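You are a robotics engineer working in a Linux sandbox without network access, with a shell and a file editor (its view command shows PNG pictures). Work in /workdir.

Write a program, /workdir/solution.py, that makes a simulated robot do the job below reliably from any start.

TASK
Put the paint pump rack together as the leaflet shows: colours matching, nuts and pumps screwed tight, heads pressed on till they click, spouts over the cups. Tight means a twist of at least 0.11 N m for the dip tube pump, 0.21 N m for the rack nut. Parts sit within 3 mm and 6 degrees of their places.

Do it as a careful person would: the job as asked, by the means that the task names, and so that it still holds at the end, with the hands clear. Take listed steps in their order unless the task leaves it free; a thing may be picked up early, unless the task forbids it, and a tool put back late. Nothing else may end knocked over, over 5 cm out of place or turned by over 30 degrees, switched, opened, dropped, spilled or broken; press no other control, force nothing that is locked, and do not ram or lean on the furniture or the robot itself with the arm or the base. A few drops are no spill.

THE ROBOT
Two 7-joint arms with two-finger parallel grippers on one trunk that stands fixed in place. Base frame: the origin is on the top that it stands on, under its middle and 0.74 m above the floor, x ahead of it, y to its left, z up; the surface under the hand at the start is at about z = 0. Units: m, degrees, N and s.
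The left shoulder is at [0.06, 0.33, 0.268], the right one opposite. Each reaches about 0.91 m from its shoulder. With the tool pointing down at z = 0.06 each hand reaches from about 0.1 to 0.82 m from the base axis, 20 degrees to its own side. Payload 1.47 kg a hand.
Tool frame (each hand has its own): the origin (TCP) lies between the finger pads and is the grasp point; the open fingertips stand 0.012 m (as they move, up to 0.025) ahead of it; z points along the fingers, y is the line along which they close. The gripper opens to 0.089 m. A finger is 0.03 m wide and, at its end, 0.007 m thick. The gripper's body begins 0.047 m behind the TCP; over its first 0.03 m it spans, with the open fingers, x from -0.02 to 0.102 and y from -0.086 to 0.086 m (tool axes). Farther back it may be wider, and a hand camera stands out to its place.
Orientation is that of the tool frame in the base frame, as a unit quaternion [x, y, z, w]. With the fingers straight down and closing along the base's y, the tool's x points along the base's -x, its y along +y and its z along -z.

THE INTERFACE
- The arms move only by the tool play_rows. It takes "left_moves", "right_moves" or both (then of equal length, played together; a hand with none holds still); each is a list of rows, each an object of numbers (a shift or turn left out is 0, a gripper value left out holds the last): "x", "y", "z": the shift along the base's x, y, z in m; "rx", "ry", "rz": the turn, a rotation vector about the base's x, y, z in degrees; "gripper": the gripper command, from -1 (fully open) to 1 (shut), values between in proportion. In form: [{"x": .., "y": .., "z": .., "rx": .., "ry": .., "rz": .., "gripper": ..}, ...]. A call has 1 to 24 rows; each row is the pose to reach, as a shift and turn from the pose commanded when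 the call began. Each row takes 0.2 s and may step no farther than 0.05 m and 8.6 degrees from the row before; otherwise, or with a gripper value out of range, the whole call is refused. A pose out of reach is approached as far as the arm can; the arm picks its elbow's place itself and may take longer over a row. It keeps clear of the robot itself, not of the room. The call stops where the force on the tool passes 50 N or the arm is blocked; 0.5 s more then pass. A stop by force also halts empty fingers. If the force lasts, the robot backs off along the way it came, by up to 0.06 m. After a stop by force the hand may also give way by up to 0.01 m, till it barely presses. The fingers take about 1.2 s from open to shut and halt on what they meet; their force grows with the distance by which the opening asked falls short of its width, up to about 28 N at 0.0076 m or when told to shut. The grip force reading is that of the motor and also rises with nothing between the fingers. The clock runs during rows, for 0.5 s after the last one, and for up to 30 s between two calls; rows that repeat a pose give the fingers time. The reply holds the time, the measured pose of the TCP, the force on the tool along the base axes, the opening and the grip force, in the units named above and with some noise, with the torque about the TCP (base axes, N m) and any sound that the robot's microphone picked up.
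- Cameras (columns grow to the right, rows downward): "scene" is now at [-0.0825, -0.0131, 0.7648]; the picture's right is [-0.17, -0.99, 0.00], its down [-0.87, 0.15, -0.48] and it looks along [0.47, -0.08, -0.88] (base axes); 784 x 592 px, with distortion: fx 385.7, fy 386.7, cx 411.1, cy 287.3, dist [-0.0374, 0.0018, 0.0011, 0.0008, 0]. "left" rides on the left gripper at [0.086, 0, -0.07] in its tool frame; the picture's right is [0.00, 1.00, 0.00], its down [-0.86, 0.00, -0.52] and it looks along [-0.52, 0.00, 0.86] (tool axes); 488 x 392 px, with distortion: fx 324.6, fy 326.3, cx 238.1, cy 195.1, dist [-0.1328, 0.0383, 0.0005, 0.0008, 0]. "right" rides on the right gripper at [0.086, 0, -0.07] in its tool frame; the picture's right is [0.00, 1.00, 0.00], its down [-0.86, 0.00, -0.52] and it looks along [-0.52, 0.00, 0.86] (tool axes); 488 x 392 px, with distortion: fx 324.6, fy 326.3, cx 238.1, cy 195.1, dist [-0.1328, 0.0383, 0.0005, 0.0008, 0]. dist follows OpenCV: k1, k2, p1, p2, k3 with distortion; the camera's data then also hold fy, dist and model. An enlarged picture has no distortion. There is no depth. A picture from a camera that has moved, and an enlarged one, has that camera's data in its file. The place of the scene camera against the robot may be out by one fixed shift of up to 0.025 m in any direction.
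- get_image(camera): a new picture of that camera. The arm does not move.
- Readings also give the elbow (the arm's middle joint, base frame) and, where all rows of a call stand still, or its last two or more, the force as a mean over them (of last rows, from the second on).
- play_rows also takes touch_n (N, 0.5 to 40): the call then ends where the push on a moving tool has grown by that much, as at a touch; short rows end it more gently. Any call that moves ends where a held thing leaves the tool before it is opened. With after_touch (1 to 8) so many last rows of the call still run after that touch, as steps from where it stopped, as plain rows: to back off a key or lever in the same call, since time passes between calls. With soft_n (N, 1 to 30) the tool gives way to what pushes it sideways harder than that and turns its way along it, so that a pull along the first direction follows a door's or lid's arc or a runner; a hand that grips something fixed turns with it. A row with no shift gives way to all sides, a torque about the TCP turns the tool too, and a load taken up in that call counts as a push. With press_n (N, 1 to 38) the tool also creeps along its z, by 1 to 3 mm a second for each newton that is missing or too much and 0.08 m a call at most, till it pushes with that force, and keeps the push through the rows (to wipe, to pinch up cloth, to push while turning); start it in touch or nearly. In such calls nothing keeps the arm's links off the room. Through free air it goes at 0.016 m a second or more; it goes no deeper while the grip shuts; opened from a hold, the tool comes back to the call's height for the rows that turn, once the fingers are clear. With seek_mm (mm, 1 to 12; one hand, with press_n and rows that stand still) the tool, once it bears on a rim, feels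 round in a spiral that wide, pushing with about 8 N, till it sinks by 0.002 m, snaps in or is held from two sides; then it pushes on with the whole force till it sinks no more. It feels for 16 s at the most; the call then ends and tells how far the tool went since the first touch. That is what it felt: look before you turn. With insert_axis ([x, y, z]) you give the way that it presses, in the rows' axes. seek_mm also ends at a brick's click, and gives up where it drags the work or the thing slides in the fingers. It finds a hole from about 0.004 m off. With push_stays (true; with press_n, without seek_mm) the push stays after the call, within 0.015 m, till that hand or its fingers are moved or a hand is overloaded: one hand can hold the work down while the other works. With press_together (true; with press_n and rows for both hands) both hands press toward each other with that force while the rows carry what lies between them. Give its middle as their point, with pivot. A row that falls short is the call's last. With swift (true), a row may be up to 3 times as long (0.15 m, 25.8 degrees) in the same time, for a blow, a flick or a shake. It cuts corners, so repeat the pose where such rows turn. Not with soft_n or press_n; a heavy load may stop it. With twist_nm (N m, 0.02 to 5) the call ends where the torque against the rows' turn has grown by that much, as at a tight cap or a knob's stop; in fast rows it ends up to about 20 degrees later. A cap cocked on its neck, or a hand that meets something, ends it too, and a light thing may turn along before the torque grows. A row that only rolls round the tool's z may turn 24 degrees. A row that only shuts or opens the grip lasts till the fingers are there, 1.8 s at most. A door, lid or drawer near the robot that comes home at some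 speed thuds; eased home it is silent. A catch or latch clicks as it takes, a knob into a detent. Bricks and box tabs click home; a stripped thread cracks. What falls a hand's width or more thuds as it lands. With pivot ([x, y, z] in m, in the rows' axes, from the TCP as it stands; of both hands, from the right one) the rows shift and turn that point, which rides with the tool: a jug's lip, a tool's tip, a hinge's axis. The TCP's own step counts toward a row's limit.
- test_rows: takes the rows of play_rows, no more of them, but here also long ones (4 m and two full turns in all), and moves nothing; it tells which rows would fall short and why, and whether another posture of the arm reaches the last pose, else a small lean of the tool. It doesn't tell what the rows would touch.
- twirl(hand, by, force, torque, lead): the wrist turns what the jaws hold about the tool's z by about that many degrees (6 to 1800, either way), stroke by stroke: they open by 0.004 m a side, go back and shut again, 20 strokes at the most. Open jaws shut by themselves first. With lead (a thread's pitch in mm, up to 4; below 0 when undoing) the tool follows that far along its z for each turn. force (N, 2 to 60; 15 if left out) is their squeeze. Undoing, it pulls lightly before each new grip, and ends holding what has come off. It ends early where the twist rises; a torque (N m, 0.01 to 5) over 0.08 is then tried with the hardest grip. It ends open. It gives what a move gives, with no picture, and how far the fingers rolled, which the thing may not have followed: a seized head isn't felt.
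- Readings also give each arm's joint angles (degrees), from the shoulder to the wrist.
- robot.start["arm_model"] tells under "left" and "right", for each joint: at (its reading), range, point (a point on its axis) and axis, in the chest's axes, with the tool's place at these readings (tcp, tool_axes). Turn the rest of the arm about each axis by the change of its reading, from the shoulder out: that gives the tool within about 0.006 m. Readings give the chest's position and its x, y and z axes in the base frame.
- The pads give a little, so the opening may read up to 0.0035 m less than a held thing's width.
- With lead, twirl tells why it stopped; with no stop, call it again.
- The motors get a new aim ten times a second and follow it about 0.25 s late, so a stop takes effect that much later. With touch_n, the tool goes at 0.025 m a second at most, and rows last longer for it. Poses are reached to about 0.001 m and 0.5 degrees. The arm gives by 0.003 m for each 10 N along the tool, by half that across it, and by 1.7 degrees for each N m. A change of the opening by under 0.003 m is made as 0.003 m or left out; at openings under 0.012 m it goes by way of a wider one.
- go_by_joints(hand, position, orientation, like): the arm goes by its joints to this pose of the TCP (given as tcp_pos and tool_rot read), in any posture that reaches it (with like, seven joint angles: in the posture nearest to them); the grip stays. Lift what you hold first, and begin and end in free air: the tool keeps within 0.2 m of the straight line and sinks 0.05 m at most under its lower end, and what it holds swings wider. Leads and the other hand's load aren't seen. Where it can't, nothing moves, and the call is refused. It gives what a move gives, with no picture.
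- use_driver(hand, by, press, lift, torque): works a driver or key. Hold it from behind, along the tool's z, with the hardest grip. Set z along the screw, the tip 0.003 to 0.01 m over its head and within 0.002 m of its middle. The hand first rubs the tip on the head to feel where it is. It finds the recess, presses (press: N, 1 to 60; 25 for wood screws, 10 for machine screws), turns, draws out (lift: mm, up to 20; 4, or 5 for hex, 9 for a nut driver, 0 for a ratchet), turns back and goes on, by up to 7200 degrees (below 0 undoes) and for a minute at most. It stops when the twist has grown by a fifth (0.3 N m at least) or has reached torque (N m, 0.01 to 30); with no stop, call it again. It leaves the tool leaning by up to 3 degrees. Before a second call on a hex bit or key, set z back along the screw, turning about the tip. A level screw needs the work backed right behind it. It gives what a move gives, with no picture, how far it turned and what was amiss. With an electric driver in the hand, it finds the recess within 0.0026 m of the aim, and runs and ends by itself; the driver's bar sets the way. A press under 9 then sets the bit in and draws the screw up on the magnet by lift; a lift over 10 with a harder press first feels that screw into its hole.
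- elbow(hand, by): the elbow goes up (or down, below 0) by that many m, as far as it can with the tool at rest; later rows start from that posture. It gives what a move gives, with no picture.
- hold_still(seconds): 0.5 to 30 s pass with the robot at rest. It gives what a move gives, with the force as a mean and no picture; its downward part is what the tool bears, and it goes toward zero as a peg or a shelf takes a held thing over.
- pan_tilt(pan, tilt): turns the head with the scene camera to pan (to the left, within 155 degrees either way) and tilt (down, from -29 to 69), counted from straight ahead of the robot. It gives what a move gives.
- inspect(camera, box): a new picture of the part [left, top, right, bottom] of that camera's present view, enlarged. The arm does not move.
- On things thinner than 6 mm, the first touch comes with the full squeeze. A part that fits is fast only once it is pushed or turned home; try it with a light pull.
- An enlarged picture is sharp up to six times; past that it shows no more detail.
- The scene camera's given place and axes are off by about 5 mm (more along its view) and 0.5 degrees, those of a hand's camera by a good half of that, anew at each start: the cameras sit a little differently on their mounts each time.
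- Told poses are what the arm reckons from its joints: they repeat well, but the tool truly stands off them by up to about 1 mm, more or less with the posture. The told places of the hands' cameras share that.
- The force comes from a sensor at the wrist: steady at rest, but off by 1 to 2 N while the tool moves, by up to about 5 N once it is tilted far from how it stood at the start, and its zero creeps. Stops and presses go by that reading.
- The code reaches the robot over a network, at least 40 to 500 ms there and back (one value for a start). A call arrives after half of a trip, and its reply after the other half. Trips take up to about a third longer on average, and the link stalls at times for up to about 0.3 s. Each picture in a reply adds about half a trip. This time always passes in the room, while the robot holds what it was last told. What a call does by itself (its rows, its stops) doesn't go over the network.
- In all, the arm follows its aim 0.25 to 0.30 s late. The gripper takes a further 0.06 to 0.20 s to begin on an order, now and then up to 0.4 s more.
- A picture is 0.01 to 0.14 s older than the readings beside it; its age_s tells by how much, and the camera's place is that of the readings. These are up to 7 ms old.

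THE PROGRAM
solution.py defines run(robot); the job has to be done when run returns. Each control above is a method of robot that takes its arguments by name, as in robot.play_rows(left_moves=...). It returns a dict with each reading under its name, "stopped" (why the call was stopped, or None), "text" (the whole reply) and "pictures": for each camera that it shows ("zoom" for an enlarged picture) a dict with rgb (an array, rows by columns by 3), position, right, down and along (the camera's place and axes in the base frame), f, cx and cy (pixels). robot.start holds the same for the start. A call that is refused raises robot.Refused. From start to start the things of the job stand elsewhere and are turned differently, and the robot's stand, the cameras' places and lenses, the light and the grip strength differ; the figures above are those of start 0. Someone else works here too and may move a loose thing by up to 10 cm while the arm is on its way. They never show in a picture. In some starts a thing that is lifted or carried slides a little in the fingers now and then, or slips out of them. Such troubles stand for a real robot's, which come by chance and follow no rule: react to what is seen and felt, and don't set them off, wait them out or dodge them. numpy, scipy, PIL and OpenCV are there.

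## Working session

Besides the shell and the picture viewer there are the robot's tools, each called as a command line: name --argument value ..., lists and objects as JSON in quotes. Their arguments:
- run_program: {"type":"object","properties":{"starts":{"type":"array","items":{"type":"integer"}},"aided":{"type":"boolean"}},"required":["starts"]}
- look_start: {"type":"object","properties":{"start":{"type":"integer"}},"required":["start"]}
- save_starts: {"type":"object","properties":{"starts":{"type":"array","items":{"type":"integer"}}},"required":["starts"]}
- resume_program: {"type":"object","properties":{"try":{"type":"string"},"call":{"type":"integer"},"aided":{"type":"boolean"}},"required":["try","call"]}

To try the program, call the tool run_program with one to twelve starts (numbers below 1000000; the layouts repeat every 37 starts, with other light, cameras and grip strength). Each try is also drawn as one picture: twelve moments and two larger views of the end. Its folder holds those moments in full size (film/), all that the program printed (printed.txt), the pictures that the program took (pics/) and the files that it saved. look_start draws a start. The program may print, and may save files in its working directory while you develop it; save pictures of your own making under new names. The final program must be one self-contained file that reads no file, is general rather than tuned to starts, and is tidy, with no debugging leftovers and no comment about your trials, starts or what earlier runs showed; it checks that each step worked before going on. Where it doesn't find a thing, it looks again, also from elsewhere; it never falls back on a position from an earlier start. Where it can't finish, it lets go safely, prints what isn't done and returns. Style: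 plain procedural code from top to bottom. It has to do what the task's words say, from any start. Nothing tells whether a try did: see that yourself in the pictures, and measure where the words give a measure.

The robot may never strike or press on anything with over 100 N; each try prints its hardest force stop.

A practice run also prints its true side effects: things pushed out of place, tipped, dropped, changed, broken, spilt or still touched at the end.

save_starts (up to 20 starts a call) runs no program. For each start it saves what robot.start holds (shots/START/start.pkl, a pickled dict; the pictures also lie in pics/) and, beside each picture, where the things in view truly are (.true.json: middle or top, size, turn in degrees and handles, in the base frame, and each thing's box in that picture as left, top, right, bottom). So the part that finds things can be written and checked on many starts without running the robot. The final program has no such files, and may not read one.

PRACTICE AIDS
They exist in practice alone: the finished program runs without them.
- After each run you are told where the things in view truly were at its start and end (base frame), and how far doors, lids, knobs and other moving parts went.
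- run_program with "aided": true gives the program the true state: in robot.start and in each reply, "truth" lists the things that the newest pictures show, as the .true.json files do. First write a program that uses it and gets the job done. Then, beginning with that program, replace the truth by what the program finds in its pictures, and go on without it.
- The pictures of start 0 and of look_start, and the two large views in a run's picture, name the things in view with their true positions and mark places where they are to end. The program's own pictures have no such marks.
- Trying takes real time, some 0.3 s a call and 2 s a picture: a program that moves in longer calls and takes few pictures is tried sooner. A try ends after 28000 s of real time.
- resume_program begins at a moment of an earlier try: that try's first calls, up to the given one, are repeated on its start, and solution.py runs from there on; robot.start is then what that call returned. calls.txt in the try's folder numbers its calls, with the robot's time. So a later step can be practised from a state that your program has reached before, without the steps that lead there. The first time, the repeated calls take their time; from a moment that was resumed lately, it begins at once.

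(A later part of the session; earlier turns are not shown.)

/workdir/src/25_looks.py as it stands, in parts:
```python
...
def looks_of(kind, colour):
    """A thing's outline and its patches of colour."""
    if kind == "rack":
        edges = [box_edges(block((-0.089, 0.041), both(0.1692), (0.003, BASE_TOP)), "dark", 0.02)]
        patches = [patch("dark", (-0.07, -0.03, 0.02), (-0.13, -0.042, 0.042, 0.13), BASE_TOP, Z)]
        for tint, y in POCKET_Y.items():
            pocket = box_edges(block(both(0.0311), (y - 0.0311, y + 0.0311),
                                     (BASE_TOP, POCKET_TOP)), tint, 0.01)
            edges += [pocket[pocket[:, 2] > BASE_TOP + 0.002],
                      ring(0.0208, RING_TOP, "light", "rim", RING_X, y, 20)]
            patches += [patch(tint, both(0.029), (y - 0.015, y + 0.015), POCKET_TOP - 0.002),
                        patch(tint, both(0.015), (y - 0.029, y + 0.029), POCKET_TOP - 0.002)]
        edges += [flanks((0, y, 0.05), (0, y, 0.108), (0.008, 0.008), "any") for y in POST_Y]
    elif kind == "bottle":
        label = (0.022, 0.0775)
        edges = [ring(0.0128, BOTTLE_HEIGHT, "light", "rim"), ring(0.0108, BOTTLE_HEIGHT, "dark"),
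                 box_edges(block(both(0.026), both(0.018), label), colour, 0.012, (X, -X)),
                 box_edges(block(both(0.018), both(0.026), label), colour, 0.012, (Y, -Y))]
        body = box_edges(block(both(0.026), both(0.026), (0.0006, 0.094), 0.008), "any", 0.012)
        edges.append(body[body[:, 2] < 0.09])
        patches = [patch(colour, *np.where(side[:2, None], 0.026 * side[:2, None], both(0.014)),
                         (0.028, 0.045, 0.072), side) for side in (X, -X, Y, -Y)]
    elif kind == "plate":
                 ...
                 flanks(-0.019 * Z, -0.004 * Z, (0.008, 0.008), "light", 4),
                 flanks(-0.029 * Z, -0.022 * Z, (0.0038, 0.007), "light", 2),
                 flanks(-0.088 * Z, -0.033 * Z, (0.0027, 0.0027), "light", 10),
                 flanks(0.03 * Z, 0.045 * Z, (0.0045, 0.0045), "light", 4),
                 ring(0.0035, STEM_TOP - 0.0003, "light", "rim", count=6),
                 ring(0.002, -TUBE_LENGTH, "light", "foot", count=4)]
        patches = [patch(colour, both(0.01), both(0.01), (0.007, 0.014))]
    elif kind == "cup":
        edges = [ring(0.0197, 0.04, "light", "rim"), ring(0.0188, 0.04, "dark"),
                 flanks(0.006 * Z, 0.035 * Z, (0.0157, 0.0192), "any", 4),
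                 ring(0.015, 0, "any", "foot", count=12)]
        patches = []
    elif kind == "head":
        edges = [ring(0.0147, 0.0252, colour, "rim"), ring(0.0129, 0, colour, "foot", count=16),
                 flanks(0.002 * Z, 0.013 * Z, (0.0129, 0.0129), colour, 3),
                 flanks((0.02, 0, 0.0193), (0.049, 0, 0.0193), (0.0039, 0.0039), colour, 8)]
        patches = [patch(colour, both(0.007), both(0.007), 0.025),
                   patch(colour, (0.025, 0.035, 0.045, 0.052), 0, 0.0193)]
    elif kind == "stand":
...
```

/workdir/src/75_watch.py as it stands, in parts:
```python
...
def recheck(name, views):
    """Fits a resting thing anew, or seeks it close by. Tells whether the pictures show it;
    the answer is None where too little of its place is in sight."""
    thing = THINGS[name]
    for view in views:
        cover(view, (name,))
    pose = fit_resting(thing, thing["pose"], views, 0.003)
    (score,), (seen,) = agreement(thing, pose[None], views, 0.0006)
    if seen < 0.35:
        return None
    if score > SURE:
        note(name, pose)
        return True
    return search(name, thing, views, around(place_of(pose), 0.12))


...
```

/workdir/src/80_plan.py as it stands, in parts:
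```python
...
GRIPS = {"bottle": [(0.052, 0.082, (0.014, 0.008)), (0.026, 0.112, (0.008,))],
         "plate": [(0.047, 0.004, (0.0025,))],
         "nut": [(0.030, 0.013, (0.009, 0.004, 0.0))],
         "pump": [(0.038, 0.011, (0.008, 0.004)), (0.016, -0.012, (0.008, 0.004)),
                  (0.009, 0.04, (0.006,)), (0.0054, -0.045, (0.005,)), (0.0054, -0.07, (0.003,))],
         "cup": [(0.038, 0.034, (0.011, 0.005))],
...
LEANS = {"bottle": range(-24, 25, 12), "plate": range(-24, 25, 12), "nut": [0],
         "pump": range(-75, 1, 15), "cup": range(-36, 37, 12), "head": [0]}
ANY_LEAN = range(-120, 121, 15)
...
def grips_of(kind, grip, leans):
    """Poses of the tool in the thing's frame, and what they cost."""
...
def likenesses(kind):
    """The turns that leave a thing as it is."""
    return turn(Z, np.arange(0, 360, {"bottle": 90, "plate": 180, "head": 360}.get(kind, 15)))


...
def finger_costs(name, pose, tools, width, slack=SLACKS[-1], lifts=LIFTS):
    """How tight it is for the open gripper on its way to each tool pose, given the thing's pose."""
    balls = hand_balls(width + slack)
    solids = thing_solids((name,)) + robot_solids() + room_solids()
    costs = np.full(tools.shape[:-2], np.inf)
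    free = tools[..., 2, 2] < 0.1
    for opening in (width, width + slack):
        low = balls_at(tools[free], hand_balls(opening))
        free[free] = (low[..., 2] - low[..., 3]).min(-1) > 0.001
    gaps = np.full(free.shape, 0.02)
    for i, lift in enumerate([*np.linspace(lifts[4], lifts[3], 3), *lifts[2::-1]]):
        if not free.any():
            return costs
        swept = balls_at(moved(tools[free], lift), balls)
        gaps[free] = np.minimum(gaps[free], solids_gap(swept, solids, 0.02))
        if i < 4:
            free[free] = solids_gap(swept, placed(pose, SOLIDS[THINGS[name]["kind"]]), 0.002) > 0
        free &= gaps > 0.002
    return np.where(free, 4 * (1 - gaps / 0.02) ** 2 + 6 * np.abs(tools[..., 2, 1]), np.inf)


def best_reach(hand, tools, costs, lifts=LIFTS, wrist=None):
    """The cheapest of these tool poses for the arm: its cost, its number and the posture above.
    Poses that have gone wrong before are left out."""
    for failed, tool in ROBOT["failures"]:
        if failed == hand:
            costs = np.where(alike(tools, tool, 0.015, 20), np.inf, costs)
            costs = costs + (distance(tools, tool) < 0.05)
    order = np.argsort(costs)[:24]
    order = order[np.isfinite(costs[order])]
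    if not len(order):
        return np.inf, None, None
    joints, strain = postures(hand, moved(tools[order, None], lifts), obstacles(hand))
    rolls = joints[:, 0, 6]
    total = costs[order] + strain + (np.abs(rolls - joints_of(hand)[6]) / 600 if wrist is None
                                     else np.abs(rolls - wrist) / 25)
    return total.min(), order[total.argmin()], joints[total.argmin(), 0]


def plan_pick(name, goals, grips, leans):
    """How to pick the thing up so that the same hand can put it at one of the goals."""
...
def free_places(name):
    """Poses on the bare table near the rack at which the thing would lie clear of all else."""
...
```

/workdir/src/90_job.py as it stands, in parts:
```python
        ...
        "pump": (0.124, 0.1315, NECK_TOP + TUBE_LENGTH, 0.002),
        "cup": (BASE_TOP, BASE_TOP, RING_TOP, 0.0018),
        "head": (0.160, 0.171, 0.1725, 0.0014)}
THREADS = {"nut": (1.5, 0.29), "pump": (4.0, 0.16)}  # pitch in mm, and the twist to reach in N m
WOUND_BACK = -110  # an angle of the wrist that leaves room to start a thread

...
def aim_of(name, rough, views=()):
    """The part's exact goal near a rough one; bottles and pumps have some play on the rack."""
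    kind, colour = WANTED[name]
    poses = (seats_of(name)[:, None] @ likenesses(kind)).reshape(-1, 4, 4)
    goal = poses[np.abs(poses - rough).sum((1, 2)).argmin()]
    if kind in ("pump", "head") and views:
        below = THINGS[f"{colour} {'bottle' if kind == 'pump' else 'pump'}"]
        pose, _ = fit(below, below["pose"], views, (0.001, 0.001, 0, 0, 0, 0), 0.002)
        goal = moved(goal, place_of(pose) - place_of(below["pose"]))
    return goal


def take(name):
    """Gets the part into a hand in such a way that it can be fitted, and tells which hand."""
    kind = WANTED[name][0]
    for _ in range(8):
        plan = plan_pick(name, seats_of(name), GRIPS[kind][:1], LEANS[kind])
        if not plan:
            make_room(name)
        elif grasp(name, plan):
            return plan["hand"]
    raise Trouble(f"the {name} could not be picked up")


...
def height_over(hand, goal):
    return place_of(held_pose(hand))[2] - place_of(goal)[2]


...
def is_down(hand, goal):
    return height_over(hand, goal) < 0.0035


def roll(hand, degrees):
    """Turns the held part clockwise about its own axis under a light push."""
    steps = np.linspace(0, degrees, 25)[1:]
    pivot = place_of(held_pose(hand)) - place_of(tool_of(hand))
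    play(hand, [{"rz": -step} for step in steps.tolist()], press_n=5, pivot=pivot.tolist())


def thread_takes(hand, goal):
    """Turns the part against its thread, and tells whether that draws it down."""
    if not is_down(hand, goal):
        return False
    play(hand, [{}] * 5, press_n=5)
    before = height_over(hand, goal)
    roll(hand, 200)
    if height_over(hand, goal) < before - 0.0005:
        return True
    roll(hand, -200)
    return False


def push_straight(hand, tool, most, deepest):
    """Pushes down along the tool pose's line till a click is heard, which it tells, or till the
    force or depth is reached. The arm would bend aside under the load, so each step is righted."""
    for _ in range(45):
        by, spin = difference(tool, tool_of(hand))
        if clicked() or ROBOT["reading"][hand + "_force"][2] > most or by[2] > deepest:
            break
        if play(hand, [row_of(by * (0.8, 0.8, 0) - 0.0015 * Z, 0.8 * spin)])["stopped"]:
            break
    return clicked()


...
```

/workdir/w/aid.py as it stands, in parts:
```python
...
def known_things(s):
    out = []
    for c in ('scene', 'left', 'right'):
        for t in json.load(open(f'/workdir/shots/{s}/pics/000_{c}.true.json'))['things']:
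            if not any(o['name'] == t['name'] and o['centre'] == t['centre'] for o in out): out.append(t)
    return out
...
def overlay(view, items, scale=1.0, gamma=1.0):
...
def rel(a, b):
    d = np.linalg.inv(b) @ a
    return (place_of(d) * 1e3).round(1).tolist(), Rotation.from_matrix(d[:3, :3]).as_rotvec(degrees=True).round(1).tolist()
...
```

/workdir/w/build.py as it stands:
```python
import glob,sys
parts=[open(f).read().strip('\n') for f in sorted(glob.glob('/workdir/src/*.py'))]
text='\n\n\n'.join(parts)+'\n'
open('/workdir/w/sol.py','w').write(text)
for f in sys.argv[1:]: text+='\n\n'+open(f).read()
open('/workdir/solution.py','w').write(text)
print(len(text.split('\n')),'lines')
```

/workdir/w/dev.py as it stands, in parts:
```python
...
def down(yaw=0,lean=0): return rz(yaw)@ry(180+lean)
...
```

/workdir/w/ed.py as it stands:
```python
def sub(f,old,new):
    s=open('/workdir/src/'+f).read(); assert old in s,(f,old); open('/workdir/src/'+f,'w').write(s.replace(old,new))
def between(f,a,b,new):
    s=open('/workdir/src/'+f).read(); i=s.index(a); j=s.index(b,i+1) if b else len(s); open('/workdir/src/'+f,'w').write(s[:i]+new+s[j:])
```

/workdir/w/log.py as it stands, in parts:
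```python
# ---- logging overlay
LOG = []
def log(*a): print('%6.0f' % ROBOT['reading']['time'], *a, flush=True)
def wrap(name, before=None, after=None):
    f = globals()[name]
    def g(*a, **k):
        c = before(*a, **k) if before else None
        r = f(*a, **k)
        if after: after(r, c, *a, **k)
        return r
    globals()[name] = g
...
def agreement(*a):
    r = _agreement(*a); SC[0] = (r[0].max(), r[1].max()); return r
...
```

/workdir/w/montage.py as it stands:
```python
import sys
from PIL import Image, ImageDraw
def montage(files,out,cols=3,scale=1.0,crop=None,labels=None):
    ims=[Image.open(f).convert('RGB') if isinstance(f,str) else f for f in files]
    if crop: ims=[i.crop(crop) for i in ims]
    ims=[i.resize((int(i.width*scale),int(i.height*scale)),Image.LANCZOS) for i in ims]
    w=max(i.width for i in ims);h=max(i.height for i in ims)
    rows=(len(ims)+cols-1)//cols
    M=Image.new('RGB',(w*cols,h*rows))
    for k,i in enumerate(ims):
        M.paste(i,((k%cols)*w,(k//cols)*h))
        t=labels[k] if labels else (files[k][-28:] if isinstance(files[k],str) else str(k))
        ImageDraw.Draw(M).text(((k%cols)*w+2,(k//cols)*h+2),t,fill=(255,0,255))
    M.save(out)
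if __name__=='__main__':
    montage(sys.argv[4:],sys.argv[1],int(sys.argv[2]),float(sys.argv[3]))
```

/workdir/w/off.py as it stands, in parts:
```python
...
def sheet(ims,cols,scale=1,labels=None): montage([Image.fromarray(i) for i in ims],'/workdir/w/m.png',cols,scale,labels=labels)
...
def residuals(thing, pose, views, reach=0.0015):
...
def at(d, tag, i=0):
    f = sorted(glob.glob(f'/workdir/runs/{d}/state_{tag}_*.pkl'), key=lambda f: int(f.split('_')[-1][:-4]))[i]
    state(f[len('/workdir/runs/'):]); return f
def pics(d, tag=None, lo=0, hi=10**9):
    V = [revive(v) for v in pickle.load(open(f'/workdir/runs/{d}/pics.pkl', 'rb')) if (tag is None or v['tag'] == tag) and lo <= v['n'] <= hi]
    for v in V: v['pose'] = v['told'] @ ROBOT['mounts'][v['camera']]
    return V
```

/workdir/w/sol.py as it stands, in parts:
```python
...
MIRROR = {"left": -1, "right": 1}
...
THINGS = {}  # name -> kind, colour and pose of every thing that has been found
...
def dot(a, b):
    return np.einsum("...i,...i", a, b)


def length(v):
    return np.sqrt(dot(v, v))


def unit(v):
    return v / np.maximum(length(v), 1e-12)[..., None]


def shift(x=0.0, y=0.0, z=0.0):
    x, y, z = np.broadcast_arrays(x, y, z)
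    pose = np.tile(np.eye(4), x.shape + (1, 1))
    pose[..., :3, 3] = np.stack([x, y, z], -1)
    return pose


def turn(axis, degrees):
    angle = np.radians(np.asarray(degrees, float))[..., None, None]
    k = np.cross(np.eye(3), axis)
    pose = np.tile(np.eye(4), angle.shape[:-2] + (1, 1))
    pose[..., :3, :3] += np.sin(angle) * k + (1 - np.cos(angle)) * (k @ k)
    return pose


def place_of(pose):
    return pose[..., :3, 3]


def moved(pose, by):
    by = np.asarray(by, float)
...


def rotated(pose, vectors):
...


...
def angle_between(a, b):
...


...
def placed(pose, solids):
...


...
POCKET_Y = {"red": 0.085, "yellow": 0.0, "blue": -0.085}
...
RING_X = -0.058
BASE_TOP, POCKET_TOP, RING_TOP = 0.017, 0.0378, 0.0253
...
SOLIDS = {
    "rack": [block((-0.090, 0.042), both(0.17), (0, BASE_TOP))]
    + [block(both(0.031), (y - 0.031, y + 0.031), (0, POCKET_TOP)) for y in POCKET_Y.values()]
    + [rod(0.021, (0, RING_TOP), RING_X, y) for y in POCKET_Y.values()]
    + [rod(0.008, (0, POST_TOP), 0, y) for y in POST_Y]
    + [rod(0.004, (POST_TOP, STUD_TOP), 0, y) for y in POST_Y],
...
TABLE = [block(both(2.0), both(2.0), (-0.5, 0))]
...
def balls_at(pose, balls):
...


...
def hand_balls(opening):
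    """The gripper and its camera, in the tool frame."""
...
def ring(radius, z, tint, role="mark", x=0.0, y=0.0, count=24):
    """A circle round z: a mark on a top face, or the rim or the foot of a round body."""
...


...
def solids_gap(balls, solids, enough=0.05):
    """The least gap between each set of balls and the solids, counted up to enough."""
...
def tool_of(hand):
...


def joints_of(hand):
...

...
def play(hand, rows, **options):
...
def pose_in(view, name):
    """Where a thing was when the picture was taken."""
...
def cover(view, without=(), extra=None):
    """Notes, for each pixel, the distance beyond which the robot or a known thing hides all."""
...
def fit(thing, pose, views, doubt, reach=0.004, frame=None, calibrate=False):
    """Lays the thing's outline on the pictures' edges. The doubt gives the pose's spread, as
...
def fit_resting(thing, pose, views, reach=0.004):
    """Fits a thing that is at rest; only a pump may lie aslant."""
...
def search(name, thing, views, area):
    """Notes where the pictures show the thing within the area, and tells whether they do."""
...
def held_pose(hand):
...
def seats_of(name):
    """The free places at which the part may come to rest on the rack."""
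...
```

```bash
cd /workdir && cat > /tmp/t.py <<'EOF'
exec(open('/workdir/w/off.py').read())
acc={}
for d in ('030_start6','030_start2','030_start4','030_start0'):
  at(d,'cup_1'); V0=pics(d,'',0,200)
  for tag in ('cup 1','cup 2','cup 3'):
    at(d,tag.replace(' ','_')); V=[v for v in pics(d,tag) if not v['held']][:4]+V0
    T=THINGS[tag]; V=[v for v in V if v['camera']!='scene']
    for v in V: cover(v,(tag,))
    p,_=fit(T,T['pose'],V,(0.01,0.01,0,0,0,0),0.003)
    r,rows=residuals(T,p,V,0.001)
    for k,i,o,s,*n in r:
        v=V[int(k)]; i=int(i); g=0 if i<24 else 1 if i<48 else 2 if i<56 else 3
        eye=place_of(v['pose'])-place_of(p); near=np.dot(unit(rotated(p,rows[i:i+1,:3])[0,:2]+1e-9),unit(eye[:2]))
        tilt=angle_between(eye,Z)
        acc.setdefault((g,'near' if near>0.6 else 'far' if near<-0.6 else 'side', 'steep' if tilt<25 else 'oblique', 'close' if length(eye)<0.25 else 'far'),[]).append(o)
for k in sorted(acc): print(k,len(acc[k]),np.round(1e3*np.percentile(acc[k],[25,50,75]),2))
import json
print([t for t in known_things(0) if 'cup' in t['name']][0])
EOF
python3 /tmp/t.py
```

```text
(0, 'far', 'oblique', 'close') 71 [0.29 0.45 0.64]
(0, 'far', 'oblique', 'far') 209 [0.83 1.13 1.64]
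(0, 'far', 'steep', 'close') 6 [-0.02  0.23  0.3 ]
(0, 'far', 'steep', 'far') 284 [0.18 0.64 1.12]
(0, 'side', 'oblique', 'close') 79 [0.03 0.53 0.87]
(0, 'side', 'oblique', 'far') 191 [0.59 1.01 1.33]
(0, 'side', 'steep', 'close') 7 [0.1  0.16 0.35]
(0, 'side', 'steep', 'far') 256 [0.28 0.59 1.07]
(1, 'far', 'oblique', 'close') 100 [0.24 0.46 0.71]
(1, 'far', 'oblique', 'far') 202 [-1.52 -0.74 -0.19]
(1, 'far', 'steep', 'close') 7 [-0.6  -0.33 -0.22]
(1, 'far', 'steep', 'far') 276 [-1.58 -0.78 -0.27]
(1, 'near', 'oblique', 'close') 104 [-0.37 -0.21  0.01]
(1, 'near', 'oblique', 'far') 316 [-1.41 -1.08 -0.74]
(1, 'near', 'steep', 'close') 7 [-0.28 -0.25  0.01]
(1, 'near', 'steep', 'far') 289 [-1.13 -0.63 -0.19]
(1, 'side', 'oblique', 'close') 130 [-0.11  0.26  0.72]
(1, 'side', 'oblique', 'far') 368 [-1.31 -0.81 -0.44]
(1, 'side', 'steep', 'close') 10 [-0.68 -0.41 -0.24]
(1, 'side', 'steep', 'far') 399 [-1.49 -0.86 -0.36]
(2, 'far', 'oblique', 'close') 16 [-0.1   0.05  0.72]
(2, 'far', 'oblique', 'far') 110 [-0.29  0.16  0.54]
(2, 'far', 'steep', 'far') 132 [-0.19  0.22  0.64]
(2, 'near', 'oblique', 'close') 48 [-0.35  0.01  0.37]
(2, 'near', 'oblique', 'far') 60 [-1.18 -0.27  0.34]
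(2, 'near', 'steep', 'close') 8 [-0.03  0.31  0.53]
(2, 'near', 'steep', 'far') 88 [-0.47  0.12  0.44]
(2, 'side', 'oblique', 'close') 49 [-0.46  0.16  0.49]
(2, 'side', 'oblique', 'far') 173 [-0.58  0.11  0.51]
(2, 'side', 'steep', 'far') 85 [-0.41  0.07  0.46]
(3, 'near', 'oblique', 'close') 54 [0.31 0.45 0.75]
(3, 'near', 'oblique', 'far') 169 [-0.43  0.03  0.57]
(3, 'near', 'steep', 'close') 4 [0.12 0.56 0.82]
(3, 'near', 'steep', 'far') 139 [-0.32  0.32  0.71]
(3, 'side', 'oblique', 'close') 29 [0.22 0.72 0.99]
(3, 'side', 'oblique', 'far') 97 [-0.25  0.29  0.7 ]
(3, 'side', 'steep', 'close') 2 [0.73 0.82 0.9 ]
(3, 'side', 'steep', 'far') 80 [-0.04  0.62  0.97]
{'name': 'drip cup', 'centre': [0.138, 0.184, 0.02], 'size': [0.04, 0.039, 0.04], 'yaw': 9.0, 'tilt': 0, 'foot_top_z': [0.0, 0.04], 'box': [273, 379, 299, 403]}
```

```bash
cd /workdir && cat > /tmp/t.py <<'EOF'
exec(open('/workdir/w/off.py').read())
_lo=looks_of
@functools.cache
def looks_of(kind,colour):
    if kind=='ring': return np.concatenate([ring(0.0208,RING_TOP,'light','rim'),ring(0.0164,RING_TOP,'dark'),ring(0.0208,BASE_TOP,'light','foot')]),[]
    return _lo(kind,colour)
acc={}
for d in ('030_start6','030_start2','030_start4','030_start0'):
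  for tag in ('cup 1','cup 2','cup 3'):
    at(d,tag.replace(' ','_')); V=pics(d,tag); V=[v for v in V if v['held']][-2:]
    for v in V: cover(v,('rack',))
    R=THINGS['rack']; rp,_=fit(R,R['pose'],V,(0.01,0.01,0,0,0,8),0.003)
    c=place_of(pose_in(V[0],tag)); y=min(POCKET_Y.values(),key=lambda y: length(place_of(rp@shift(RING_X,y))[:2]-c[:2]))
    g=rp@shift(RING_X,y); T={'kind':'ring','colour':None}
    p,_=fit(T,g,V,(0.003,0.003,0,0,0,0),0.002); print(d,tag,rel(p,g)[0])
    r,rows=residuals(T,p,V[:1],0.001)
    for k,i,o,s,*n in r:
        i=int(i); x=unit(rows[i,:2])[0]; acc.setdefault((i//24,'near' if x<-0.6 else 'far' if x>0.6 else 'side'),[]).append(o)
for k in sorted(acc): print(k,len(acc[k]),np.round(1e3*np.percentile(acc[k],[25,50,75]),2))
EOF
python3 /tmp/t.py
```

```text
030_start6 cup 1 [-1.1, -0.2, 0.0]
030_start6 cup 2 [-0.8, 0.4, 0.0]
030_start6 cup 3 [-0.7, 0.2, 0.0]
030_start2 cup 1 [-0.8, -0.3, 0.0]
030_start2 cup 2 [-0.5, 0.4, -0.0]
030_start2 cup 3 [-0.5, 0.5, 0.0]
030_start4 cup 1 [-0.8, -0.0, -0.0]
030_start4 cup 2 [-0.6, 0.3, 0.0]
030_start4 cup 3 [-0.6, 0.6, -0.0]
030_start0 cup 1 [-0.7, 0.3, 0.0]
030_start0 cup 2 [-1.1, 0.3, 0.0]
030_start0 cup 3 [-0.3, 0.5, 0.0]
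(0, 'far') 3 [-0.03  0.27  0.75]
(0, 'side') 72 [0.09 0.15 0.23]
(1, 'near') 96 [0.35 0.43 0.5 ]
(1, 'side') 83 [0.03 0.88 1.  ]
(2, 'near') 96 [-0.31 -0.24 -0.18]
(2, 'side') 24 [0.   0.01 0.06]
```

```bash
cd /workdir && cat > /tmp/e.py <<'EOF'
import sys; sys.path.insert(0,'/workdir/w')
from ed import *
sub('25_looks.py','''            edges += [pocket[pocket[:, 2] > BASE_TOP + 0.002],
                      ring(0.0208, RING_TOP, "light", "rim", RING_X, y, 20)]
''','''            edges += [pocket[pocket[:, 2] > BASE_TOP + 0.002],
                      ring(0.0208, RING_TOP, "light", "rim", RING_X, y, 20)]
''')
sub('25_looks.py','''    elif kind == "bottle":
        label''','''    elif kind == "cup ring":
        edges = [ring(0.0209, RING_TOP, "light", "rim"), ring(0.0171, RING_TOP, "dark"),
                 ring(0.0207, BASE_TOP, "light", "foot")]
        patches = []
    elif kind == "bottle":
        label''')
sub('25_looks.py','''[ring(0.0197, 0.04, "light", "rim"), ring(0.0188, 0.04, "dark"),''','''[ring(0.0199, 0.0403, "light", "rim"), ring(0.0189, 0.0403, "dark"),''')
sub('25_looks.py','''ring(0.015, 0, "any", "foot", count=12)''','''ring(0.0154, 0, "any", "foot", count=12)''')
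between('90_job.py','''    if kind in ("pump", "head") and views:''','''def take(''','''    below = {"pump": THINGS.get(f"{colour} bottle"), "head": THINGS.get(f"{colour} pump"),
             "cup": {"kind": "cup ring", "colour": None, "pose": moved(goal, -BASE_TOP * Z)}}.get(kind)
    if below and views:
        pose, _ = fit(below, below["pose"], views, (0.0015, 0.0015, 0, 0, 0, 0), 0.002)
        goal = moved(goal, place_of(pose) - place_of(below["pose"]))
    return goal


''')
sub('90_job.py','''(BASE_TOP, BASE_TOP, RING_TOP, 0.0018)''','''(BASE_TOP, BASE_TOP, RING_TOP, 0.0015)''')
sub('90_job.py','''WOUND_BACK = -110  # an angle of the wrist that leaves room to start a thread''','''WOUND_BACK = -135  # the right wrist's angle that leaves room to start a thread''')
sub('80_plan.py','''np.abs(rolls - wrist) / 25''','''np.abs(rolls - MIRROR[hand] * wrist) / 25''')
between('90_job.py','def roll(','def push_straight','''def roll(hand, degrees):
    """Turns the held part clockwise about its own axis under a light push."""
    for _ in range(2):
        pivot = place_of(held_pose(hand)) - place_of(tool_of(hand))
        play(hand, [{"rz": -degrees * i / 32} for i in range(1, 17)], press_n=5, pivot=pivot.tolist())


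def thread_takes(hand, goal):
    """Turns the part against its thread, and tells whether that draws it down."""
    if not is_down(hand, goal):
        return False
    play(hand, [{}] * 8, press_n=5)
    before, room = height_over(hand, goal), min(165 - MIRROR[hand] * joints_of(hand)[6], 270)
    roll(hand, room)
    if height_over(hand, goal) < before - 0.0004:
        return True
    roll(hand, -room)
    return False


''')
between('75_watch.py','''    pose = fit_resting(thing, thing["pose"], views, 0.003)''','''    if seen < 0.35''','''    poses = [fit_resting(thing, thing["pose"], views, 0.003)]
    if name == "rack":
        poses.append(fit(thing, thing["pose"], views, (0.0015, 0.0015, 0, 0, 0, 0.4), 0.002)[0])
    scores, seen = agreement(thing, np.array(poses), views, 0.0006)
    best = -1 if scores[-1] > scores[0] - 0.05 else 0
    pose, score, seen = poses[best], scores[best], seen[best]
''')
EOF
python3 /tmp/e.py
cat >> w/log.py <<'EOF'
wrap('roll', lambda hand, d: (place_of(tool_of(hand))[2], joints_of(hand)[6]), lambda r, c, hand, d: log('   roll %.0f sank %.2f j7 %.0f' % (d, 1e3 * (c[0] - place_of(tool_of(hand))[2]), c[1])))
EOF
python3 w/build.py w/aid.py w/log.py
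cat > /tmp/t.py <<'EOF'
exec(open('/workdir/w/off.py').read())
d='030_start0'; at(d,'red_pump'); V=pics(d,'red pump')
print([(v['n'],v['camera'],list(v['held'])) for v in V])
ims=[]
for v in V[:12]:
    cover(v,('red pump',))
    ims.append(overlay(v,[(THINGS['red pump'],THINGS['red pump']['pose'])],400/v['rgb'].shape[1])[:300])
sheet(ims,4)
EOF
python3 /tmp/t.py; grep -B1 -A14 "CP red_pump" runs/030_start0/printed.txt | cut -c1-200
```

```text
2048 lines
[(441, 'right', []), (442, 'scene', []), (445, 'right', []), (446, 'scene', []), (456, 'right', []), (457, 'scene', []), (460, 'right', []), (461, 'scene', []), (467, 'right', []), (468, 'scene', []), (471, 'right', []), (472, 'scene', []), (484, 'right', ['right']), (485, 'scene', ['right']), (487, 'right', ['right']), (488, 'scene', ['right']), (501, 'left', []), (502, 'scene', []), (504, 'left', []), (505, 'scene', []), (517, 'left', []), (518, 'scene', [])]
  1121   seat nut 2 ([-0.0, -0.1, 0.5], [0.5, 0.1, -0.0]) score 0.75 seen 1.24
CP red_pump 438 t 1120.8 real 1203
  1121  plan red pump  None cpu 0.1
  1121  plan red pump relay ('right', 4.8, 0.014, 0.009, 'lean', 75, 'way', [0.0, 0.0, 0.03]) cpu 1.1
red pump: the fingers have missed the red pump
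CP red_pump 453 t 1147.6 real 1222
  1148  plan red pump  None cpu 0.1
  1148  plan red pump relay ('right', 5.4, 0.014, 0.009, 'lean', 60, 'way', [0.0, 0.0, 0.03]) cpu 1.0
  1154   recheck red pump True ([1.7, 3.0, 0.5], [-0.0, -2.4, -0.2])
  1160   recheck red pump False ([0.0, 0.0, 0.0], [0.0, -0.0, -0.0])
  1166  plan red pump  ('right', 10.8, 0.007, 0.038, 'lean', 60, 'way', [0.0, 0.0, 0.03]) cpu 0.2
  1171   recheck red pump True ([1.8, 1.6, -0.3], [1.9, -3.0, -0.1])
  1178   recheck red pump True ([-2.3, 0.3, -0.1], [0.5, 3.9, 0.0])
  1196   hold 0.54 ([-0.9, 0.3, -0.4], [0.1, 0.2, -0.0]) w 0.0384
  1196   recheck rack True ([-0.6, 1.6, -0.0], [-0.0, -0.0, -0.0])
  1199   hold 0.62 ([1.0, 0.0, 0.5], [-0.2, -2.2, 0.1]) w 0.0384
  1208   is_down True [1.2, 0.6, 0.2] F [0.6, 0.0, 2.0] w 0.0384 
  1242   is_down True [0.1, -0.4, -0.4] F [-0.3, 0.2, 0.3] w 0.0384 
  1246   ! play_rows left hand out of reach, approached as far as the arm can: row 8 (row 8: joint 7 at its end (1 is at the shoulder); short by 0.0 m and 1.0 degrees)
  1246   thread_takes True [0.0, -1.1, -1.0] F [-1.1, -0.1, 4.5] w 0.0384 
```

View /workdir/w/m.png

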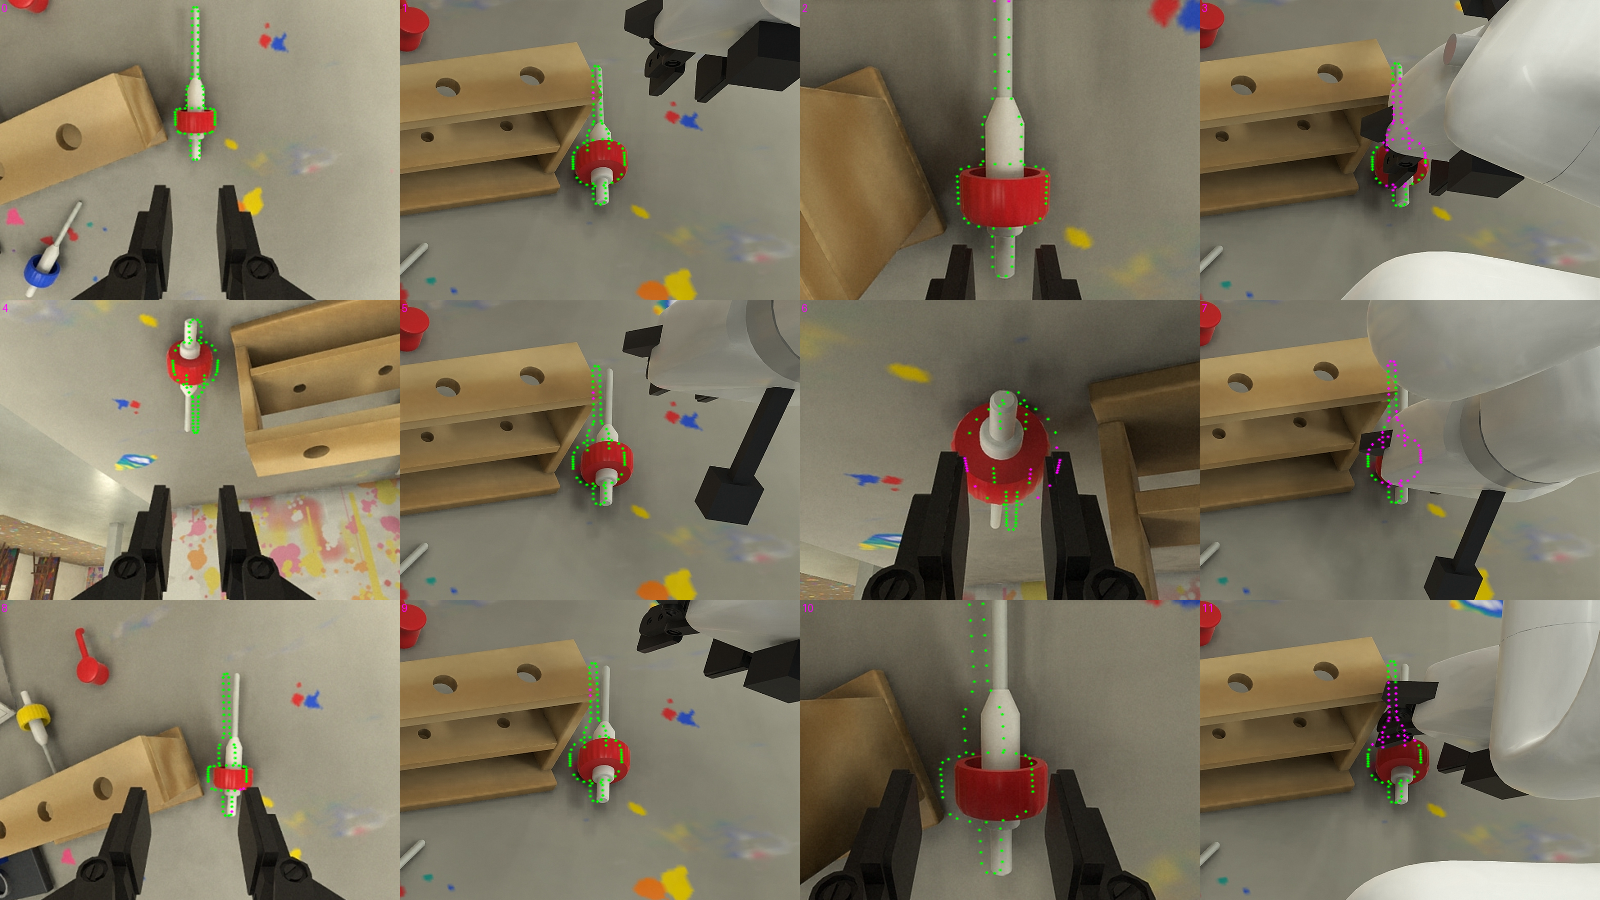

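```bash
cd /workdir && cat > /tmp/e.py <<'EOF'
import sys; sys.path.insert(0,'/workdir/w')
from ed import *
sub('80_plan.py','''(0.016, -0.012, (0.008, 0.004)),
                  (0.009, 0.04, (0.006,)),''','''(0.016, -0.018, (0.008, 0.004)),
                  (0.009, 0.045, (0.006,)),''')
sub('80_plan.py','''(0.0054, -0.045, (0.005,))''','''(0.0054, -0.048, (0.005,))''')
sub('80_plan.py','''    for opening in (width, width + slack):
        low = balls_at(tools[free], hand_balls(opening))
        free[free] = (low[..., 2] - low[..., 3]).min(-1) > 0.001
''','''    own = placed(pose, SOLIDS[THINGS[name]["kind"]])
    for opening in (width + 0.003, width + slack):
        if free.any():
            free[free] = solids_gap(balls_at(tools[free], hand_balls(opening)),
                                    own + placed(shift(z=0.001), TABLE), 0.002) > 0
''')
sub('80_plan.py','''solids_gap(swept, placed(pose, SOLIDS[THINGS[name]["kind"]]), 0.002) > 0''','''solids_gap(swept, own, 0.002) > 0''')
s=open('/workdir/w/log.py').read()
s=s.replace("LOG = []\n","LOG = []\nimport builtins\n_LOGF = open('log.txt', 'w')\ndef print(*a, **k):\n    builtins.print(*a, file=_LOGF, flush=True)\n    if not str(a[0]).startswith(('CP', 'REFUSED')) and not str(a[0]).strip().isdigit(): builtins.print(*a)\n")
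open('/workdir/w/log.py','w').write(s)
EOF
python3 /tmp/e.py; python3 w/build.py w/aid.py w/log.py
cat > w/brief.sh <<'EOF'
#!/bin/bash
# brief.sh run start...
r=$1; shift
for s in "$@"; do echo == $s; python3 - /workdir/runs/${r}_start$s/log.txt <<'PY'
import sys,re
part='';tries=0
for l in open(sys.argv[1]):
    l=l.rstrip()
    if l.startswith('CP'):
        part=l.split()[1]+'@'+l.split()[2]; continue
    nums=[abs(float(x)) for x in re.findall(r'-?\d+\.\d+',l)]
    if ' hold ' in l and nums[0]>0.33 and max(nums[1:7])<2.6: continue
    if ' seat ' in l and nums[6]>0.45 and max(nums[:6])<2.6: continue
    if 'recheck' in l and ('None' in l or ('True' in l and max(nums)<4.5)): continue
    if ' plan ' in l and 'relay' not in l and 'None' not in l and nums[0]<9: continue
    if re.search(r'push |heard: snap$|stem_enters True|survey missing \[\]|^REFUSED|set_down|  roll |twirl z.*strokes: \d+$|twirl.*asked for$',l): continue
    if 'is_down False' in l: tries+=1; last=nums[2]; continue
    if 'is_down True' in l:
        if tries>2: print(part,'tries',tries,last)
        tries=0; continue
    if 'thread_takes True' in l: continue
    if tries: print(part,'tries',tries,last); tries=0
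    l=re.sub(r' F \[[^]]*\]| cpu .*|stopped \((left|right) hand\): |, .way., \[0.0, 0.0, 0.03\]','',l); l=re.sub(r' +',' ',l)
    print(part,l[:170])
PY
done
EOF
chmod +x w/brief.sh; cat > /tmp/t.py <<'EOF'
exec(open('/workdir/w/off.py').read())
at('030_start0','red_pump')
for name in ('red pump','yellow pump','blue pump','red head','cup 1'):
    k=THINGS[name]['kind']
    for goals,grips,leans in ((seats_of(name),GRIPS[k][:1],LEANS[k]),(free_places(name),GRIPS[k],ANY_LEAN)):
        r=plan_pick(name,goals,grips,leans); print(name, r and (r['hand'],r['cost'],r['width'],angle_between(r['grip'][:3,2],-Z)))
for k in GRIPS:
    THINGS.clear(); at('030_start0','red_pump'); THINGS['x']=dict(kind=k,pose=shift(.3,.5,.2))
    for g in GRIPS[k]:
        h,_=grips_of(k,g,ANY_LEAN); p=THINGS['x']['pose']@turn(Y,90 if k=='pump' else 0); c=finger_costs('x',p,p@likenesses(k)@h[:,None],g[0]); print(k,g,np.isfinite(c).any(1).sum(),len(c))
EOF
python3 /tmp/t.py
```

```text
2055 lines
red pump None
red pump ('right', np.float64(6.402499028916965), 0.016, np.float64(120.00000000000001))
yellow pump ('right', np.float64(12.126266739276566), 0.038, np.float64(75.0))
yellow pump ('right', np.float64(8.62937092328259), 0.038, np.float64(104.99999999999999))
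blue pump ('left', np.float64(3.905290063481295), 0.038, np.float64(29.99999999999998))
blue pump ('left', np.float64(2.3824133265734035), 0.038, np.float64(45.00000000000001))
red head ('right', np.float64(0.633138516704064), 0.029, np.float64(0.0))
red head ('right', np.float64(0.37173701060026776), 0.029, np.float64(0.0))
cup 1 ('right', np.float64(1.6501679892189092), 0.038, np.float64(11.999999999999988))
cup 1 ('right', np.float64(0.23998867710787192), 0.038, np.float64(0.0))
bottle (0.052, 0.082, (0.014, 0.008)) 26 34
bottle (0.026, 0.112, (0.008,)) 13 17
plate (0.047, 0.004, (0.0025,)) 45 119
nut (0.03, 0.013, (0.009, 0.004, 0.0)) 39 51
pump (0.038, 0.011, (0.008, 0.004)) 34 34
pump (0.016, -0.018, (0.008, 0.004)) 12 34
pump (0.009, 0.045, (0.006,)) 15 17
pump (0.0054, -0.048, (0.005,)) 10 17
pump (0.0054, -0.07, (0.003,)) 12 17
cup (0.038, 0.034, (0.011, 0.005)) 26 34
head (0.029, 0.018, (0.012, 0.006, 0.001)) 150 306
```

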